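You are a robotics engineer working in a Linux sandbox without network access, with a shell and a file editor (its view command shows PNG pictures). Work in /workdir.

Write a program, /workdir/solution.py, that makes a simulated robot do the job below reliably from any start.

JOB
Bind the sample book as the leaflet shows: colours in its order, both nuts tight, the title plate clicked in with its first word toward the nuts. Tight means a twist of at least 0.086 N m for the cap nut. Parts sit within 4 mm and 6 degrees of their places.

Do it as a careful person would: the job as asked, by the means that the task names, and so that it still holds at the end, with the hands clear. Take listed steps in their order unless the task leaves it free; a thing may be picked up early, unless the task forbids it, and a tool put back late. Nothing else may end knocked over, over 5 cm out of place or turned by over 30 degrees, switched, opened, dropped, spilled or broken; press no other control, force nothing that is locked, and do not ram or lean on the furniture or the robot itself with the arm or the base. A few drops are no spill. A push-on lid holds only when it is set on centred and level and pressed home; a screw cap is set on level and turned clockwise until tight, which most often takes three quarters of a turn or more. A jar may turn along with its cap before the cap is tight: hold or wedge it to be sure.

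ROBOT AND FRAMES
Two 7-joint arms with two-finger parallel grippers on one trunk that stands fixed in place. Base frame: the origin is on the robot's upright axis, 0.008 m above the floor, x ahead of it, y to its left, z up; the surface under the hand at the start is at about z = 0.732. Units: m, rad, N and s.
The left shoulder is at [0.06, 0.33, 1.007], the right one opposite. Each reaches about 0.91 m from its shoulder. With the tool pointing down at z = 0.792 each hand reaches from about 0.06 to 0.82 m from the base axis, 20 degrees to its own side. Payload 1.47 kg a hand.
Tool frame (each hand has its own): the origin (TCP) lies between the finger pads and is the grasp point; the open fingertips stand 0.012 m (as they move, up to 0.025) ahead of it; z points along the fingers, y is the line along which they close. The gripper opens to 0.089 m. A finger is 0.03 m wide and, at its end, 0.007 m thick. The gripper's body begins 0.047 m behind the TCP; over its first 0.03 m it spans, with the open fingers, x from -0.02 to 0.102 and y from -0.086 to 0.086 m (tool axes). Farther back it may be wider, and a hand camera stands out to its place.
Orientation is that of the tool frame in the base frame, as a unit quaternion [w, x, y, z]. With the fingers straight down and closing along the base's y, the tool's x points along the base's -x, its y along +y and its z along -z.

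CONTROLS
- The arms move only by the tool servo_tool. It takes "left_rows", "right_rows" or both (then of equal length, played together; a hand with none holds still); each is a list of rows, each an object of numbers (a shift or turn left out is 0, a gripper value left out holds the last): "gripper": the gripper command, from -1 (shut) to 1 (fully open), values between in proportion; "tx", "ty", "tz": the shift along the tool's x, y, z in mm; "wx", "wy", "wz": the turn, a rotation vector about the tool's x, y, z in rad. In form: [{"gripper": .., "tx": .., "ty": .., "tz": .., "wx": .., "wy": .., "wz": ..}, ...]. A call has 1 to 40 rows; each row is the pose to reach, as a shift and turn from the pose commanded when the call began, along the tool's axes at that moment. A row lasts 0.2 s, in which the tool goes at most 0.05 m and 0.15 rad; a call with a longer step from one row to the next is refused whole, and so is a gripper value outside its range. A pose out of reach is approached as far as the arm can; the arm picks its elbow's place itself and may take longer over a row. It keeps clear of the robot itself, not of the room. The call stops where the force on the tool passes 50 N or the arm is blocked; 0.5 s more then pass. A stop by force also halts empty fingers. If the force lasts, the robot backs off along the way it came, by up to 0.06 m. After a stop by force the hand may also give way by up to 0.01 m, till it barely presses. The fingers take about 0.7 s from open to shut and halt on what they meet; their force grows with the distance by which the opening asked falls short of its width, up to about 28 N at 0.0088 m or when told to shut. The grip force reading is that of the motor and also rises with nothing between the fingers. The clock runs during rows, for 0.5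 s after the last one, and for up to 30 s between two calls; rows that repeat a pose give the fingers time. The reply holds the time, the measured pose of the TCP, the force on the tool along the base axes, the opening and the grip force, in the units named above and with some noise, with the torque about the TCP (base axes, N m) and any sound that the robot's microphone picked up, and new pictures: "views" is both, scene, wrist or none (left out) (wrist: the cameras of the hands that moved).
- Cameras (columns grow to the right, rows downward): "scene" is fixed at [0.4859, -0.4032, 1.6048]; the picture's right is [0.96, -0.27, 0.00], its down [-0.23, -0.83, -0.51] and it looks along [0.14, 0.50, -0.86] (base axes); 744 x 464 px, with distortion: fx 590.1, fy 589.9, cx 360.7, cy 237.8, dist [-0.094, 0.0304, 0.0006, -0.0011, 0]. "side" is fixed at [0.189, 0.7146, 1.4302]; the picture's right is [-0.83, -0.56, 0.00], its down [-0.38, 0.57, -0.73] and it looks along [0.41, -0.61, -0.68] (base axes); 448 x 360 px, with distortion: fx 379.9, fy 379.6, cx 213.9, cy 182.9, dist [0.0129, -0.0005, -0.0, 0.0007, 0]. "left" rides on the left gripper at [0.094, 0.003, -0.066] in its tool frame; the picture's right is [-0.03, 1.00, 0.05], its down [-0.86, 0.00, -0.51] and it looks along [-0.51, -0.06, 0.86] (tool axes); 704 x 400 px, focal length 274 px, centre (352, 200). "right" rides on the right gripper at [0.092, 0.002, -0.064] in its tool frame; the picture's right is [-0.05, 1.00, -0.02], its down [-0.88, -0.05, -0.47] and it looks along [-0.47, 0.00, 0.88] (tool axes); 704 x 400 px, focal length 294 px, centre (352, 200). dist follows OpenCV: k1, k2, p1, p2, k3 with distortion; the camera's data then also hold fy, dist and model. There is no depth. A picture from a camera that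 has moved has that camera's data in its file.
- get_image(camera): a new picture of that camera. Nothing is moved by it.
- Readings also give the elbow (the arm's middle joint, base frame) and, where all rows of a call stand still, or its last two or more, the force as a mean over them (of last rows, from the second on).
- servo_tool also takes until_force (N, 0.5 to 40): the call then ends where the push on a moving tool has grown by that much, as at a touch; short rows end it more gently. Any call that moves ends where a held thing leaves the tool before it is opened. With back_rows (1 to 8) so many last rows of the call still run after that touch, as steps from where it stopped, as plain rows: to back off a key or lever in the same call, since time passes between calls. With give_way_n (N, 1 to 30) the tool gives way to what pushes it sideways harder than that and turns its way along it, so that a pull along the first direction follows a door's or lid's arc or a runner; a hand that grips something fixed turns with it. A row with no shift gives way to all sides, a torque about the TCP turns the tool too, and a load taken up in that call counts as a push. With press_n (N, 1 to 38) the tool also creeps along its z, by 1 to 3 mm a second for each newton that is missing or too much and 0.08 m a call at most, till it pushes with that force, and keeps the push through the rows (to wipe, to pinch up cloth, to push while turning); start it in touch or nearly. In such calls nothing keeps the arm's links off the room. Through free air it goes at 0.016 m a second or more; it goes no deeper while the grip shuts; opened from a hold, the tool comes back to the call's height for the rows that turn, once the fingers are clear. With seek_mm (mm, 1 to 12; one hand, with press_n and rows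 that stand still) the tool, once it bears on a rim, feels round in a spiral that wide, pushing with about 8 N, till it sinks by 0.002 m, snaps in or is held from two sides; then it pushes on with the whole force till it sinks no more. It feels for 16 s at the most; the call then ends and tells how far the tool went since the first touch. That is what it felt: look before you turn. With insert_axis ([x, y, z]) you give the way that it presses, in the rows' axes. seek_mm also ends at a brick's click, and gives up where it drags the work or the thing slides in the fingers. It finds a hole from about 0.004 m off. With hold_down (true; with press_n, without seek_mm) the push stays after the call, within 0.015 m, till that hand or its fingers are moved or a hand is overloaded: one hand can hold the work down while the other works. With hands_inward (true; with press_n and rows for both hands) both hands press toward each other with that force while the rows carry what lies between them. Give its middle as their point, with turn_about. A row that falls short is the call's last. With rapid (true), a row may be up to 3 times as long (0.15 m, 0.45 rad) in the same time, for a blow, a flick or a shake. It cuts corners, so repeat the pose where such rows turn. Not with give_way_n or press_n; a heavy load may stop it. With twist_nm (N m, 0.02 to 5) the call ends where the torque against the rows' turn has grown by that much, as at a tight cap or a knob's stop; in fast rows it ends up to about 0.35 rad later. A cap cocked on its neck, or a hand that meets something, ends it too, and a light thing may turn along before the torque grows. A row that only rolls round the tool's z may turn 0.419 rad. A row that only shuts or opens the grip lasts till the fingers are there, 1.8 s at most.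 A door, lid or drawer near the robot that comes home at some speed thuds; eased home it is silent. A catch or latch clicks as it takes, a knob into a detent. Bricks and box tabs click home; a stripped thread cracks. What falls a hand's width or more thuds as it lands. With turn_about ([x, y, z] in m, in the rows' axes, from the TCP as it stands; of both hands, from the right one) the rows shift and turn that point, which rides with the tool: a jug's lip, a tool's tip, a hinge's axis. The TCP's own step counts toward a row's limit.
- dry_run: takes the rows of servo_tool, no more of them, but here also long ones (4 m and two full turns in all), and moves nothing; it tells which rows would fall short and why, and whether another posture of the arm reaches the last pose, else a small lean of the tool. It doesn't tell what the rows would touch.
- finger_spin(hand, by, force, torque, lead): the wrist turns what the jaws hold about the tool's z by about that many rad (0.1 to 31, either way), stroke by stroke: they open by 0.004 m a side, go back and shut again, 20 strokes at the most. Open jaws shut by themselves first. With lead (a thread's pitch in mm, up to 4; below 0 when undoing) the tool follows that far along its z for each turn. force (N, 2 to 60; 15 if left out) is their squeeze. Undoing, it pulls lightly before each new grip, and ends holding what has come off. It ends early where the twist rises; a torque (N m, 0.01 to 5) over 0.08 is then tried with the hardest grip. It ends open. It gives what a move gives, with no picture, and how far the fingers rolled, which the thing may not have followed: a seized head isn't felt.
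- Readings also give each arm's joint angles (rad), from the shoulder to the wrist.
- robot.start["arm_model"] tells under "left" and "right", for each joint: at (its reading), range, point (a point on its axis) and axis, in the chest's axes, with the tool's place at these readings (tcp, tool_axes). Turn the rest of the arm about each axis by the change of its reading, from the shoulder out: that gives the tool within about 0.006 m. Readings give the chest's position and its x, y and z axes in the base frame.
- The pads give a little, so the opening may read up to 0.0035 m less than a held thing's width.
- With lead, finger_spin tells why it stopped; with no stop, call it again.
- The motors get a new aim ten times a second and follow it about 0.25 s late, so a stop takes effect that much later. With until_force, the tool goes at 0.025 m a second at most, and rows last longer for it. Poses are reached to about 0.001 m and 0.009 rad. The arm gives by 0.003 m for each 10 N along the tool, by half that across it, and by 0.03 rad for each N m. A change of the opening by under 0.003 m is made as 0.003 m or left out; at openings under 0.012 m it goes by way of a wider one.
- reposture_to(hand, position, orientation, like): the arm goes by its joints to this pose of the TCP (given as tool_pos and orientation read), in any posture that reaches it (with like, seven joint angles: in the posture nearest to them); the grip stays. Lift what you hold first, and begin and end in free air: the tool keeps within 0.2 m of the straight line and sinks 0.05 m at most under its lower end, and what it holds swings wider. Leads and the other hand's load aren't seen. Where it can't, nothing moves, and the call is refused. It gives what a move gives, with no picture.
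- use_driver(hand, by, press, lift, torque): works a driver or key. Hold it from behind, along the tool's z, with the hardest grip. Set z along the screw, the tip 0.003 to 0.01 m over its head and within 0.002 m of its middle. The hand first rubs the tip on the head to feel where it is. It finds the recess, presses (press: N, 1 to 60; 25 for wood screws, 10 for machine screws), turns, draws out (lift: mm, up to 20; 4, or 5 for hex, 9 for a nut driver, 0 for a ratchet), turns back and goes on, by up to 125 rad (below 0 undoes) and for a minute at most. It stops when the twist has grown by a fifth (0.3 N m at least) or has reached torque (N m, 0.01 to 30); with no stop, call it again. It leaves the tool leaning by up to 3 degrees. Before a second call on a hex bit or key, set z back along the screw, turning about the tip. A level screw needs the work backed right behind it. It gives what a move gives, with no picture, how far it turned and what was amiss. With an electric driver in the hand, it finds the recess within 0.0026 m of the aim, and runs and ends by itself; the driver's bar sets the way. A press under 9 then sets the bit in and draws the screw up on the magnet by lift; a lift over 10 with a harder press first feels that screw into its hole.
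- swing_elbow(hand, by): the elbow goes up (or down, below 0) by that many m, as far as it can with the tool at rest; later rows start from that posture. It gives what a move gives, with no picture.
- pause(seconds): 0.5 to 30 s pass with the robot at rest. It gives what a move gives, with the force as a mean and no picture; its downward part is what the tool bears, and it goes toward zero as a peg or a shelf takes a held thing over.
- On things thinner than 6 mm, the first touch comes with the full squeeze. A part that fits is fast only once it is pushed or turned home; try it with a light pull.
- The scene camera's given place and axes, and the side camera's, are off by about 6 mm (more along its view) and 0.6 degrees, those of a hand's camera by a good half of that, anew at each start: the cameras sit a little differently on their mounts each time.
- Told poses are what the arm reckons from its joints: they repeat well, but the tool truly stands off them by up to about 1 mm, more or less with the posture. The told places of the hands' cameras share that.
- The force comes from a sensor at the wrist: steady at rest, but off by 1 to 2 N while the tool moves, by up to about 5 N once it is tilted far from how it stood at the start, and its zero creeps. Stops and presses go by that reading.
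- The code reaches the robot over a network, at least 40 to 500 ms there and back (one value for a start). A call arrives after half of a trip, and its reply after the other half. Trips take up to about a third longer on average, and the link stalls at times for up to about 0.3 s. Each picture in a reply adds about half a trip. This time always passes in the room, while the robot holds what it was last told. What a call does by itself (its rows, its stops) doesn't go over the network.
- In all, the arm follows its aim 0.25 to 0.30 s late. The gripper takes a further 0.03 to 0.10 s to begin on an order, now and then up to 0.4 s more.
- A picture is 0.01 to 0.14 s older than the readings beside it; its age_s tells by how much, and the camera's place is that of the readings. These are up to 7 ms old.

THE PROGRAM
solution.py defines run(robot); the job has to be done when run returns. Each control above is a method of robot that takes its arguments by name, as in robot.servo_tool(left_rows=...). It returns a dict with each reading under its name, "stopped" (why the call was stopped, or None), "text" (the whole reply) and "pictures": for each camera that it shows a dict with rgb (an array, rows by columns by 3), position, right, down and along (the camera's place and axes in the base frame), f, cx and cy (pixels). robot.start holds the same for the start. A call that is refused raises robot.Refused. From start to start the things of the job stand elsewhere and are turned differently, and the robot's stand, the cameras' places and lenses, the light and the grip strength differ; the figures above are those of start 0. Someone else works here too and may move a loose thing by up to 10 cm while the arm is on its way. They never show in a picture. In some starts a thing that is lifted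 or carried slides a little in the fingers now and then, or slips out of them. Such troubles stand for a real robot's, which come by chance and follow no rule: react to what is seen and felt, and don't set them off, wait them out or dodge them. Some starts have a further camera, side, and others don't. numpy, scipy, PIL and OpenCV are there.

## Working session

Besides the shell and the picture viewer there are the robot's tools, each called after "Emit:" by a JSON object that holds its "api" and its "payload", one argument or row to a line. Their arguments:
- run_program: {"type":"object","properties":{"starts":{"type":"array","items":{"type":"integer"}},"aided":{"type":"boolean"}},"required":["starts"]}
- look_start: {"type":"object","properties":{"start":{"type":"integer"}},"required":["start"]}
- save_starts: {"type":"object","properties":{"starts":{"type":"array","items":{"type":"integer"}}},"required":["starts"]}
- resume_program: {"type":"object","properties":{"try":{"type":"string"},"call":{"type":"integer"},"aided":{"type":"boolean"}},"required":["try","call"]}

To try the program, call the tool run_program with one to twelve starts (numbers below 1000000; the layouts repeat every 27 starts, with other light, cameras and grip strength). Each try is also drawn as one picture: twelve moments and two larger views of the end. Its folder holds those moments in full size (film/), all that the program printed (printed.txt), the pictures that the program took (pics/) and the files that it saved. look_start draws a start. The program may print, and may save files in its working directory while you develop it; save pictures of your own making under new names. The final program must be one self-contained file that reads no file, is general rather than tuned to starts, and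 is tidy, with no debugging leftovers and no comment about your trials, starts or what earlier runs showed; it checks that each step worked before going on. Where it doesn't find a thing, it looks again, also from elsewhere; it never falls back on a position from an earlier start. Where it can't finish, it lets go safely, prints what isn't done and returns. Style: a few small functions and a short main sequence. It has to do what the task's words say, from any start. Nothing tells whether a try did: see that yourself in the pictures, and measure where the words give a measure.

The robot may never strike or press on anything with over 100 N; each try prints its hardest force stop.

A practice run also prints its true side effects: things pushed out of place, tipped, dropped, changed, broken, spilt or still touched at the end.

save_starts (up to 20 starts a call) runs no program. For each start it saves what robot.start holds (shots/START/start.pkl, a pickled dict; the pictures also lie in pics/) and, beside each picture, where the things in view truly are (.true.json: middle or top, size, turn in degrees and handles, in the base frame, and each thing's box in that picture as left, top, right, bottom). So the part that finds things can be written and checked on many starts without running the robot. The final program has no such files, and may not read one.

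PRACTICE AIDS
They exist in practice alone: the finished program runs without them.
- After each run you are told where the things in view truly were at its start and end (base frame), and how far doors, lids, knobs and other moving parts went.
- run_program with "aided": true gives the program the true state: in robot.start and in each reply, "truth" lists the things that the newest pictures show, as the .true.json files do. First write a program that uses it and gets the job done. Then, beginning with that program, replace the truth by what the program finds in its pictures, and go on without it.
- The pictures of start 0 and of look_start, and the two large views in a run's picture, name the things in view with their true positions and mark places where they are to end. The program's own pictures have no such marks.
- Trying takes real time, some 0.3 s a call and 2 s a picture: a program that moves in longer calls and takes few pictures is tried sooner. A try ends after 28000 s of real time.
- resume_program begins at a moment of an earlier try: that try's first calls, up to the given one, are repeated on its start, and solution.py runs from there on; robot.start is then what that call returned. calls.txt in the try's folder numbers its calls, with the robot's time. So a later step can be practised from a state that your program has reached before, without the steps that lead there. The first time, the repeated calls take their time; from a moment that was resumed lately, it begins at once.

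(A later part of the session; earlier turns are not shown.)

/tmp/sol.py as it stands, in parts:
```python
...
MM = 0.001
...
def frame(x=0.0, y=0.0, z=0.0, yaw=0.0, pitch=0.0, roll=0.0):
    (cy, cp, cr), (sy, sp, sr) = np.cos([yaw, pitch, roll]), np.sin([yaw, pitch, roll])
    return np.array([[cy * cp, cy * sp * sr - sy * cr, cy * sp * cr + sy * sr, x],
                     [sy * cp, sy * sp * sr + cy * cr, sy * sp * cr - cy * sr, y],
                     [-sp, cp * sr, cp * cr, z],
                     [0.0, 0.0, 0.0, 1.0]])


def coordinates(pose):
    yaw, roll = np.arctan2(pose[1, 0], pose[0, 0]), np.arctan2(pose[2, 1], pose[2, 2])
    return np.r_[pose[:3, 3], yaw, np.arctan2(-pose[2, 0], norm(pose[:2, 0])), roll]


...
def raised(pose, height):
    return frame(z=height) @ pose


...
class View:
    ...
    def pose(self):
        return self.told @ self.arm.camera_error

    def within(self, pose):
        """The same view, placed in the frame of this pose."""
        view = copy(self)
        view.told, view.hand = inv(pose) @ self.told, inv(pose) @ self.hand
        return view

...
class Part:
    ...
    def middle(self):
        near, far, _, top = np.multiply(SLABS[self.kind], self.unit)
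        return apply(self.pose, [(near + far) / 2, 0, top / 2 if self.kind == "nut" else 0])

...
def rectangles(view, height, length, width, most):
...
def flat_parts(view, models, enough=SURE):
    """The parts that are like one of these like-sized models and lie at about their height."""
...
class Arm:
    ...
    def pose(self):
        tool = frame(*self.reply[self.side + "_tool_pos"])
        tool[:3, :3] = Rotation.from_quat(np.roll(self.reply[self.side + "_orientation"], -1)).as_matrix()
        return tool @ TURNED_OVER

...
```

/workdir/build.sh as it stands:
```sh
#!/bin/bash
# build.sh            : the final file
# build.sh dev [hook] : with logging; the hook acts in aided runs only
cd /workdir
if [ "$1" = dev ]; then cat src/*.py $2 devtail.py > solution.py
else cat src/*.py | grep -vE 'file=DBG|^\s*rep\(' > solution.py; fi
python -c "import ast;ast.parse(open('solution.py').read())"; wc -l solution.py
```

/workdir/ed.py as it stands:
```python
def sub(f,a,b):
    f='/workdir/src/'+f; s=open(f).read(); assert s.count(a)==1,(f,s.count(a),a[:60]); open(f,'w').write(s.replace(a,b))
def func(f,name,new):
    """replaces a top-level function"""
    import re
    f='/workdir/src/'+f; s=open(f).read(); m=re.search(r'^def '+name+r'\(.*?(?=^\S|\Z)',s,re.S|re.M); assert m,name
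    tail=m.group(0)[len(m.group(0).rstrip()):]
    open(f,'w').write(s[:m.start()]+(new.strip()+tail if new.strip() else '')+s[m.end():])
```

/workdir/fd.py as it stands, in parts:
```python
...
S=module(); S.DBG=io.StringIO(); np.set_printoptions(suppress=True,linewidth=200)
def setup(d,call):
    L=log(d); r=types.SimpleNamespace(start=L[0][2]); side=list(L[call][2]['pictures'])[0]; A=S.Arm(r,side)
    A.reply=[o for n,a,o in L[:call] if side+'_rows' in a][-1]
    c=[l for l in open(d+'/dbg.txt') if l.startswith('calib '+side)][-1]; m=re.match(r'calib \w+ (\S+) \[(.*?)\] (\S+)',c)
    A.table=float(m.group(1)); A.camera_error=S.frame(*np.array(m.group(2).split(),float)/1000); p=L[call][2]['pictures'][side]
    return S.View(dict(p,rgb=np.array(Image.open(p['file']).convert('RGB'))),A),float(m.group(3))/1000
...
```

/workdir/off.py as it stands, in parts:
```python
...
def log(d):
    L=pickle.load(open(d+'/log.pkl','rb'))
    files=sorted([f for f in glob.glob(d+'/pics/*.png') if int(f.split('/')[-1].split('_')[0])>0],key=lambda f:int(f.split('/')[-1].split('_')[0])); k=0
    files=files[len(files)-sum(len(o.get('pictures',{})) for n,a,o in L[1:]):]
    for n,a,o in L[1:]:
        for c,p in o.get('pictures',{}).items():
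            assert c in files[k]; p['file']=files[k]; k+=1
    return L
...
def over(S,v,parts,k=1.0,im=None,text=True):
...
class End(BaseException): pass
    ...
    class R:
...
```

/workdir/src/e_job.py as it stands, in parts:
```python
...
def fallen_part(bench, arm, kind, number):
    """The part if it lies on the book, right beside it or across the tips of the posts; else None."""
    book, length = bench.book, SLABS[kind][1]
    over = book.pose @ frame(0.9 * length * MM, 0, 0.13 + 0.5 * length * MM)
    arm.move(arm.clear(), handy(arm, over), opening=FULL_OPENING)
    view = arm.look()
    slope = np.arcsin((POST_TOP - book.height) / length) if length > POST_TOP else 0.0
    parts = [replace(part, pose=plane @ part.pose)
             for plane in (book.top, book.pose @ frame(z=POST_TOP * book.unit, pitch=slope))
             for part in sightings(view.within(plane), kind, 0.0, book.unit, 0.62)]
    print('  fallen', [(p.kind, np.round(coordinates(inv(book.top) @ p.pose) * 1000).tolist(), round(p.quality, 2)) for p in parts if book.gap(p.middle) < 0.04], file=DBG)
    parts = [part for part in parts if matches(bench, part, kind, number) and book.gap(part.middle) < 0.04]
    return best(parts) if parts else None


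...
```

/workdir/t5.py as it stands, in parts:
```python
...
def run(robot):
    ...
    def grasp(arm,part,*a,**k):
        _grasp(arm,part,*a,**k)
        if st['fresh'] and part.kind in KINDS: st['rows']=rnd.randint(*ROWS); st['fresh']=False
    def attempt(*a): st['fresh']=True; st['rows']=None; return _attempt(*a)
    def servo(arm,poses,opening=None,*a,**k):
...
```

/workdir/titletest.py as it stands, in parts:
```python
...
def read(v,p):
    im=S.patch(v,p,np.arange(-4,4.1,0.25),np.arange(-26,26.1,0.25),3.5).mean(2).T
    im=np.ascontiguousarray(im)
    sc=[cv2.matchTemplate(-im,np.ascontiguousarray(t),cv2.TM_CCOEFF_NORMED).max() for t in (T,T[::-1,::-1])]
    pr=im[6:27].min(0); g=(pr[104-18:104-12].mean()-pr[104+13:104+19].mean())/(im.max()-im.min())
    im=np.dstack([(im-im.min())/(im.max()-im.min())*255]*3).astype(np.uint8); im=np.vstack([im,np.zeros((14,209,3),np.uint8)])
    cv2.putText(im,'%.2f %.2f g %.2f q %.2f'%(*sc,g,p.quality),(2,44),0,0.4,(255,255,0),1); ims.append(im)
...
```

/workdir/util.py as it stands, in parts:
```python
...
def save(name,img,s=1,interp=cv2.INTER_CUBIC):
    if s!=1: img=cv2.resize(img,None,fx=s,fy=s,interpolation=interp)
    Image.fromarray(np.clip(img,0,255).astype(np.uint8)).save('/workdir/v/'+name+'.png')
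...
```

```bash
cd /workdir && cat > fd4.py <<'E'
from fd import *
ims=[]
for s,c0,h in ((2,222,8.0),(3,138,3.3),(6,215,8.0),(8,286,12.7)):
    d=f'runs/048_start{s}'; L=log(d); call=next(i for i in range(c0,len(L)) if L[i][2].get('pictures'))
    v,u=setup(d,call); txt=open(d+'/dbg.txt').read(); txt=txt[:re.search(r'DROP.* %d\n'%c0,txt).start()]
    book=S.frame(*np.array(re.findall(r'book 2 \[(.*?)\]',txt)[-1].split(),float)/1000)
    plane=S.raised(book,h*u) if s==2 else book@S.frame(z=51.8*u,pitch=np.arcsin((51.8-h)/114.5))
    w=v.within(plane); R=[r for r in S.rectangles(w,0.002,124.9*u,52*u,12)]
    W=S.whole; S.whole=lambda *a:True
    P=S.flat_parts(w,[S.Part(n,np.eye(4),u) for n in('leaf','front cover')],0.1); S.whole=W; P=[p for p in P if abs(p.middle[1])<0.05]
    print(s,[np.round(S.coordinates(r)[[0,1,3]]*1000).tolist() for r in R[:3]],[(p.kind,np.round(S.coordinates(p.pose)*1000).tolist(),round(float(p.quality),2),W(w,p)) for p in P])
    ims.append(over(S,w,P))
save('a',tile(ims,2))
E
python fd4.py | cut -c1-300
```

```text
2 [[51.0, 0.0, 2.0], [76.0, 0.0, 2.0], [42.0, -88.0, 1468.0]] [('leaf', [-0.0, 1.0, -1.0, 7.0, -0.0, 0.0], 0.96, np.False_)]
3 [[68.0, 0.0, 69.0], [92.0, 2.0, 69.0], [44.0, -1.0, 69.0]] [('leaf', [9.0, -2.0, 1.0, 50.0, -34.0, -29.0], 0.95, np.False_), ('leaf', [137.0, 4.0, 6.0, -3091.0, -0.0, 0.0], 0.27, np.True_)]
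6 [[65.0, -4.0, 72.0], [89.0, -2.0, 72.0], [40.0, -6.0, 72.0]] [('leaf', [6.0, -7.0, -0.0, 68.0, -23.0, -16.0], 0.98, np.False_), ('leaf', [36.0, -6.0, -5.0, 58.0, -0.0, 0.0], 0.2, np.True_)]
8 [[56.0, -1.0, 1.0], [81.0, -1.0, 1.0], [5.0, -138.0, 1328.0]] [('leaf', [2.0, -1.0, -0.0, 11.0, -0.0, 0.0], 0.94, np.False_), ('leaf', [129.0, -0.0, 1.0, -3137.0, -0.0, 0.0], 0.26, np.True_), ('front cover', [41.0, 89.0, -2.0, -1529.0, -0.0, 0.0], 0.11, np.True_)]
```

View /workdir/v/a.png

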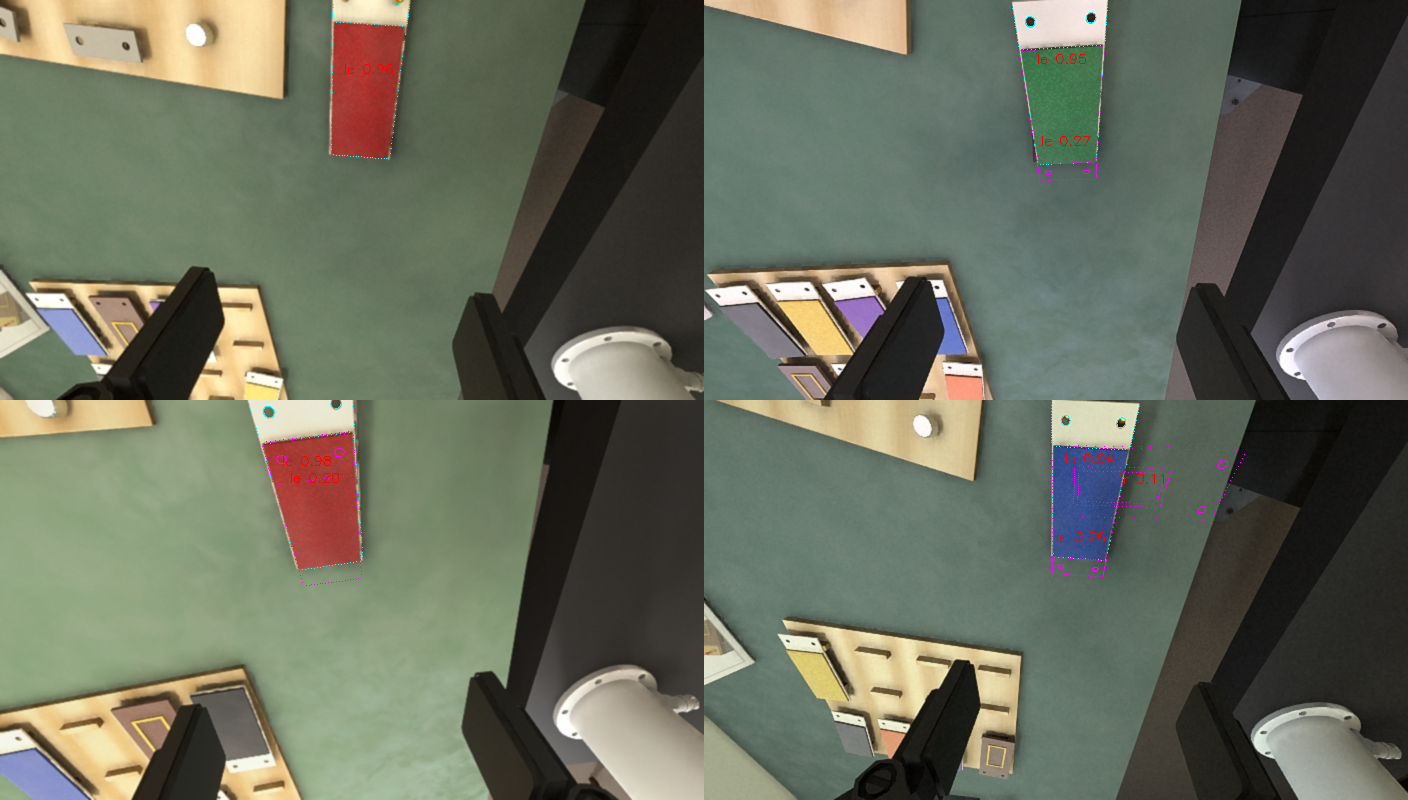

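```bash
cd /workdir && python - <<'E'
from ed import sub
sub('e_job.py','frame(0.9 * length * MM, 0, 0.13 + 0.5 * length * MM)','frame(0.6 * length * MM, 0, 0.13 + 0.65 * length * MM)')
s=open('t5.py').read()
s=s.replace("if st['fresh'] and part.kind in KINDS:","if st['fresh'] and part.pose[2,2]>0.7:").replace("st['fresh']=True;","st['fresh']=a[1] in KINDS;").replace("rnd.randint(*ROWS)","rnd.randint(*((5,16) if arm.side=='right' and part.kind!='nut' else ROWS))")
s=s[:s.index('SEED=0')]+"SEED=0; KINDS=('leaf 1','leaf 6','front cover','brass strip','second nut','title plate'); ROWS=(10,24); STEPS=99\n"
open('t5.py','w').write(s)
E
./build.sh dev t5.py
```

```text
1436 solution.py
```

Emit:
{"api": "run_program", "payload": {
  "starts": [3,6,26,13],
  "aided": true
}}

```text
start 3: the program ran to its end; ended at 1070 s after 580 calls; force stops 0; side effects: book front was dropped, not set down; picture: runs/049_start3/film.png
truly, at the start (base frame, m): back cover middle [0.661, 0.093, 0.757], turned 95.0 degrees; green sample leaf middle [0.625, 0.44, 0.75], turned 90.0 degrees; spacer middle [0.7, -0.046, 0.75], turned -86.0 degrees; red sample leaf middle [0.696, 0.448, 0.75], turned 91.0 degrees; spacer middle [0.682, -0.093, 0.75], turned 64.0 degrees; blue sample leaf middle [0.561, 0.29, 0.75], turned 95.0 degrees; spacer middle [0.676, -0.143, 0.75], turned 73.0 degrees; yellow sample leaf middle [0.71, 0.298, 0.75], turned 94.0 degrees; spacer middle [0.748, -0.217, 0.75], turned 108.0 degrees; purple sample leaf middle [0.638, 0.292, 0.75], turned 101.0 degrees; spacer middle [0.782, -0.065, 0.75], turned 89.0 degrees; orange sample leaf middle [0.547, 0.438, 0.75], turned 86.0 degrees; spacer middle [0.763, -0.112, 0.75], turned 109.0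 degrees; black sample leaf middle [0.781, 0.307, 0.75], turned 99.0 degrees; spacer middle [0.755, -0.163, 0.75], turned -101.0 degrees; front cover middle [0.767, 0.452, 0.751], turned -87.0 degrees
truly, at the end (base frame, m): back cover middle [0.39, 0.041, 0.757], turned 86.0 degrees; green sample leaf middle [0.39, 0.04, 0.737], turned 86.0 degrees; spacer middle [0.387, -0.012, 0.742], turned -94.0 degrees; red sample leaf middle [0.39, 0.04, 0.741], turned 86.0 degrees; spacer middle [0.387, -0.012, 0.738], turned 86.0 degrees; blue sample leaf middle [0.39, 0.04, 0.746], turned 86.0 degrees; spacer middle [0.387, -0.013, 0.752], turned 86.0 degrees; yellow sample leaf middle [0.391, 0.039, 0.751], turned 86.0 degrees; spacer middle [0.386, -0.012, 0.766], turned 87.0 degrees; purple sample leaf middle [0.391, 0.04, 0.756], turned 85.0 degrees; spacer middle [0.386, -0.012, 0.762], turned 86.0 degrees; orange sample leaf middle [0.39, 0.04, 0.761], turned 86.0 degrees; spacer middle [0.387, -0.012, 0.757], turned 85.0 degrees; black sample leaf middle [0.389, 0.04, 0.765], turned 87.0 degrees; spacer middle [0.387, -0.012, 0.747], turned -94.0 degrees; front cover middle [0.456, 0.034, 0.733], turned 86.0 degrees
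leaf 1: dropped
leaf 6: dropped
front cover: dropped
front cover: the left arm fell short (stopped in row 10 (left hand): the held thing left the tool; the commanded pose is now the measured one)
front cover: the left arm fell short (out of reach)
front cover: the left arm fell short (out of reach)
withdrawing: the left arm fell short (out of reach)
Not done: front cover, brass strip, first nut, second nut, tightening the nuts, title plate

start 6: the program ran to its end; ended at 1823 s after 869 calls; force stops 0; side effects: none; picture: runs/049_start6/film.png
truly, at the start (base frame, m): back cover middle [0.614, 0.067, 0.774], turned 161.0 degrees; green sample leaf middle [0.488, 0.437, 0.766], turned 105.0 degrees; spacer middle [0.648, -0.037, 0.765], turned -89.0 degrees; red sample leaf middle [0.652, 0.294, 0.766], turned 99.0 degrees; spacer middle [0.645, -0.095, 0.765], turned 112.0 degrees; blue sample leaf middle [0.723, 0.304, 0.766], turned 96.0 degrees; spacer middle [0.653, -0.15, 0.765], turned -91.0 degrees; yellow sample leaf middle [0.704, 0.465, 0.766], turned 101.0 degrees; spacer middle [0.658, -0.203, 0.765], turned 111.0 degrees; purple sample leaf middle [0.561, 0.447, 0.766], turned 101.0 degrees; spacer middle [0.728, -0.038, 0.765], turned 105.0 degrees; orange sample leaf middle [0.633, 0.454, 0.766], turned 96.0 degrees; spacer middle [0.733, -0.206, 0.765], turned -92.0 degrees; black sample leaf middle [0.507, 0.278, 0.766], turned -86.0 degrees; spacer middle [0.736, -0.147, 0.765], turned 81.0 degrees; front cover middle [0.578, 0.286, 0.767], turned -84.0 degrees
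truly, at the end (base frame, m): back cover middle [0.391, 0.038, 0.774], turned 86.0 degrees; green sample leaf middle [0.391, 0.036, 0.754], turned 86.0 degrees; spacer middle [0.388, -0.017, 0.764], turned -94.0 degrees; red sample leaf middle [0.392, 0.037, 0.759], turned 86.0 degrees; spacer middle [0.388, -0.017, 0.784], turned 85.0 degrees; blue sample leaf middle [0.392, 0.037, 0.764], turned 86.0 degrees; spacer middle [0.388, -0.018, 0.755], turned -94.0 degrees; yellow sample leaf middle [0.392, 0.037, 0.769], turned 86.0 degrees; spacer middle [0.388, -0.017, 0.779], turned 86.0 degrees; purple sample leaf middle [0.392, 0.037, 0.775], turned 86.0 degrees; spacer middle [0.388, -0.017, 0.769], turned 86.0 degrees; orange sample leaf middle [0.392, 0.036, 0.78], turned 86.0 degrees; spacer middle [0.388, -0.017, 0.774], turned -94.0 degrees; black sample leaf middle [0.392, 0.037, 0.785], turned 86.0 degrees; spacer middle [0.388, -0.017, 0.759], turned 86.0 degrees; front cover middle [0.392, 0.038, 0.791], turned 85.0 degrees
leaf 1: dropped
leaf 6: dropped
front cover: dropped
brass strip: dropped
second nut: dropped
title plate: dropped
The book is bound.

start 26: the program ran to its end; ended at 1237 s after 643 calls; force stops 0; side effects: book bar was dropped, not set down; picture: runs/049_start26/film.png
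truly, at the start (base frame, m): back cover middle [0.545, 0.016, 0.764], turned 25.0 degrees; green sample leaf middle [0.677, 0.253, 0.757], turned 103.0 degrees; spacer middle [0.612, -0.091, 0.756], turned 89.0 degrees; red sample leaf middle [0.757, 0.261, 0.757], turned -83.0 degrees; spacer middle [0.713, -0.232, 0.756], turned -66.0 degrees; blue sample leaf middle [0.668, 0.396, 0.757], turned -87.0 degrees; spacer middle [0.622, -0.197, 0.756], turned -100.0 degrees; yellow sample leaf middle [0.512, 0.384, 0.757], turned 100.0 degrees; spacer middle [0.629, -0.243, 0.756], turned -84.0 degrees; purple sample leaf middle [0.591, 0.391, 0.757], turned 96.0 degrees; spacer middle [0.695, -0.079, 0.756], turned -70.0 degrees; orange sample leaf middle [0.747, 0.402, 0.757], turned -95.0 degrees; spacer middle [0.703, -0.136, 0.756], turned -86.0 degrees; black sample leaf middle [0.527, 0.236, 0.757], turned 108.0 degrees; spacer middle [0.708, -0.178, 0.756], turned 100.0 degrees; front cover middle [0.6, 0.243, 0.758], turned -74.0 degrees
truly, at the end (base frame, m): back cover middle [0.391, 0.039, 0.764], turned 91.0 degrees; green sample leaf middle [0.391, 0.038, 0.745], turned 91.0 degrees; spacer middle [0.391, -0.012, 0.745], turned 91.0 degrees; red sample leaf middle [0.391, 0.038, 0.749], turned 91.0 degrees; spacer middle [0.391, -0.012, 0.759], turned -90.0 degrees; blue sample leaf middle [0.391, 0.038, 0.754], turned 90.0 degrees; spacer middle [0.391, -0.012, 0.768], turned -89.0 degrees; yellow sample leaf middle [0.391, 0.038, 0.758], turned 90.0 degrees; spacer middle [0.391, -0.012, 0.764], turned -89.0 degrees; purple sample leaf middle [0.391, 0.038, 0.763], turned 91.0 degrees; spacer middle [0.391, -0.012, 0.773], turned -89.0 degrees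; orange sample leaf middle [0.391, 0.038, 0.767], turned 90.0 degrees; spacer middle [0.391, -0.012, 0.755], turned -90.0 degrees; black sample leaf middle [0.391, 0.038, 0.772], turned 90.0 degrees; spacer middle [0.391, -0.012, 0.75], turned 90.0 degrees; front cover middle [0.391, 0.039, 0.777], turned 90.0 degrees
leaf 1: dropped
leaf 1: the fingers met something beside the leaf
leaf 6: dropped
front cover: dropped
brass strip: dropped
brass strip: the fingers met something beside the brass strip
brass strip: the fingers met something beside the brass strip
brass strip: the fingers met something beside the brass strip
Not done: brass strip, first nut, second nut, tightening the nuts, title plate

start 13: the program ran to its end; ended at 761 s after 407 calls; force stops 0; side effects: none; picture: runs/049_start13/film.png
truly, at the start (base frame, m): back cover middle [0.61, 0.024, 0.774], turned -51.0 degrees; green sample leaf middle [0.586, 0.351, 0.767], turned 80.0 degrees; spacer middle [0.627, -0.154, 0.768], turned 84.0 degrees; red sample leaf middle [0.622, 0.192, 0.767], turned 82.0 degrees; spacer middle [0.622, -0.202, 0.768], turned -119.0 degrees; blue sample leaf middle [0.73, 0.321, 0.767], turned 82.0 degrees; spacer middle [0.611, -0.254, 0.768], turned -84.0 degrees; yellow sample leaf middle [0.767, 0.153, 0.767], turned -101.0 degrees; spacer middle [0.606, -0.303, 0.768], turned 61.0 degrees; purple sample leaf middle [0.803, 0.3, 0.767], turned -98.0 degrees; spacer middle [0.707, -0.16, 0.768], turned -78.0 degrees; orange sample leaf middle [0.699, 0.17, 0.767], turned 78.0 degrees; spacer middle [0.696, -0.313, 0.768], turned 119.0 degrees; black sample leaf middle [0.545, 0.213, 0.767], turned 66.0 degrees; spacer middle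 [0.696, -0.258, 0.768], turned 63.0 degrees; front cover middle [0.655, 0.336, 0.768], turned -94.0 degrees
truly, at the end (base frame, m): back cover middle [0.392, 0.034, 0.774], turned 91.0 degrees; green sample leaf middle [0.391, 0.033, 0.755], turned 91.0 degrees; spacer middle [0.392, -0.016, 0.755], turned 91.0 degrees; red sample leaf middle [0.391, 0.033, 0.759], turned 91.0 degrees; spacer middle [0.392, -0.017, 0.769], turned -90.0 degrees; blue sample leaf middle [0.391, 0.034, 0.764], turned 91.0 degrees; spacer middle [0.392, -0.016, 0.76], turned -89.0 degrees; yellow sample leaf middle [0.392, 0.034, 0.768], turned 90.0 degrees; spacer middle [0.606, -0.303, 0.768], turned 61.0 degrees; purple sample leaf middle [0.392, 0.033, 0.773], turned 91.0 degrees; spacer middle [0.392, -0.016, 0.765], turned -89.0 degrees; orange sample leaf middle [0.435, 0.027, 0.773], turned 77.0 degrees; spacer middle [0.696, -0.313, 0.768], turned 119.0 degrees; black sample leaf middle [0.546, 0.209, 0.767], turned 67.0 degrees; spacer middle [0.392, -0.017, 0.774], turned 91.0 degrees; front cover middle [0.653, 0.334, 0.768], turned -93.0 degrees
leaf 1: dropped
leaf 6: dropped
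leaf 6: the fingers did not close on the leaf
leaf 6: the fingers did not close on the leaf
leaf 6: the fingers met something beside the leaf
Not done: leaf 6, spacer 6, leaf 7, spacer 7, front cover, brass strip, first nut, second nut, tightening the nuts, title plate
```

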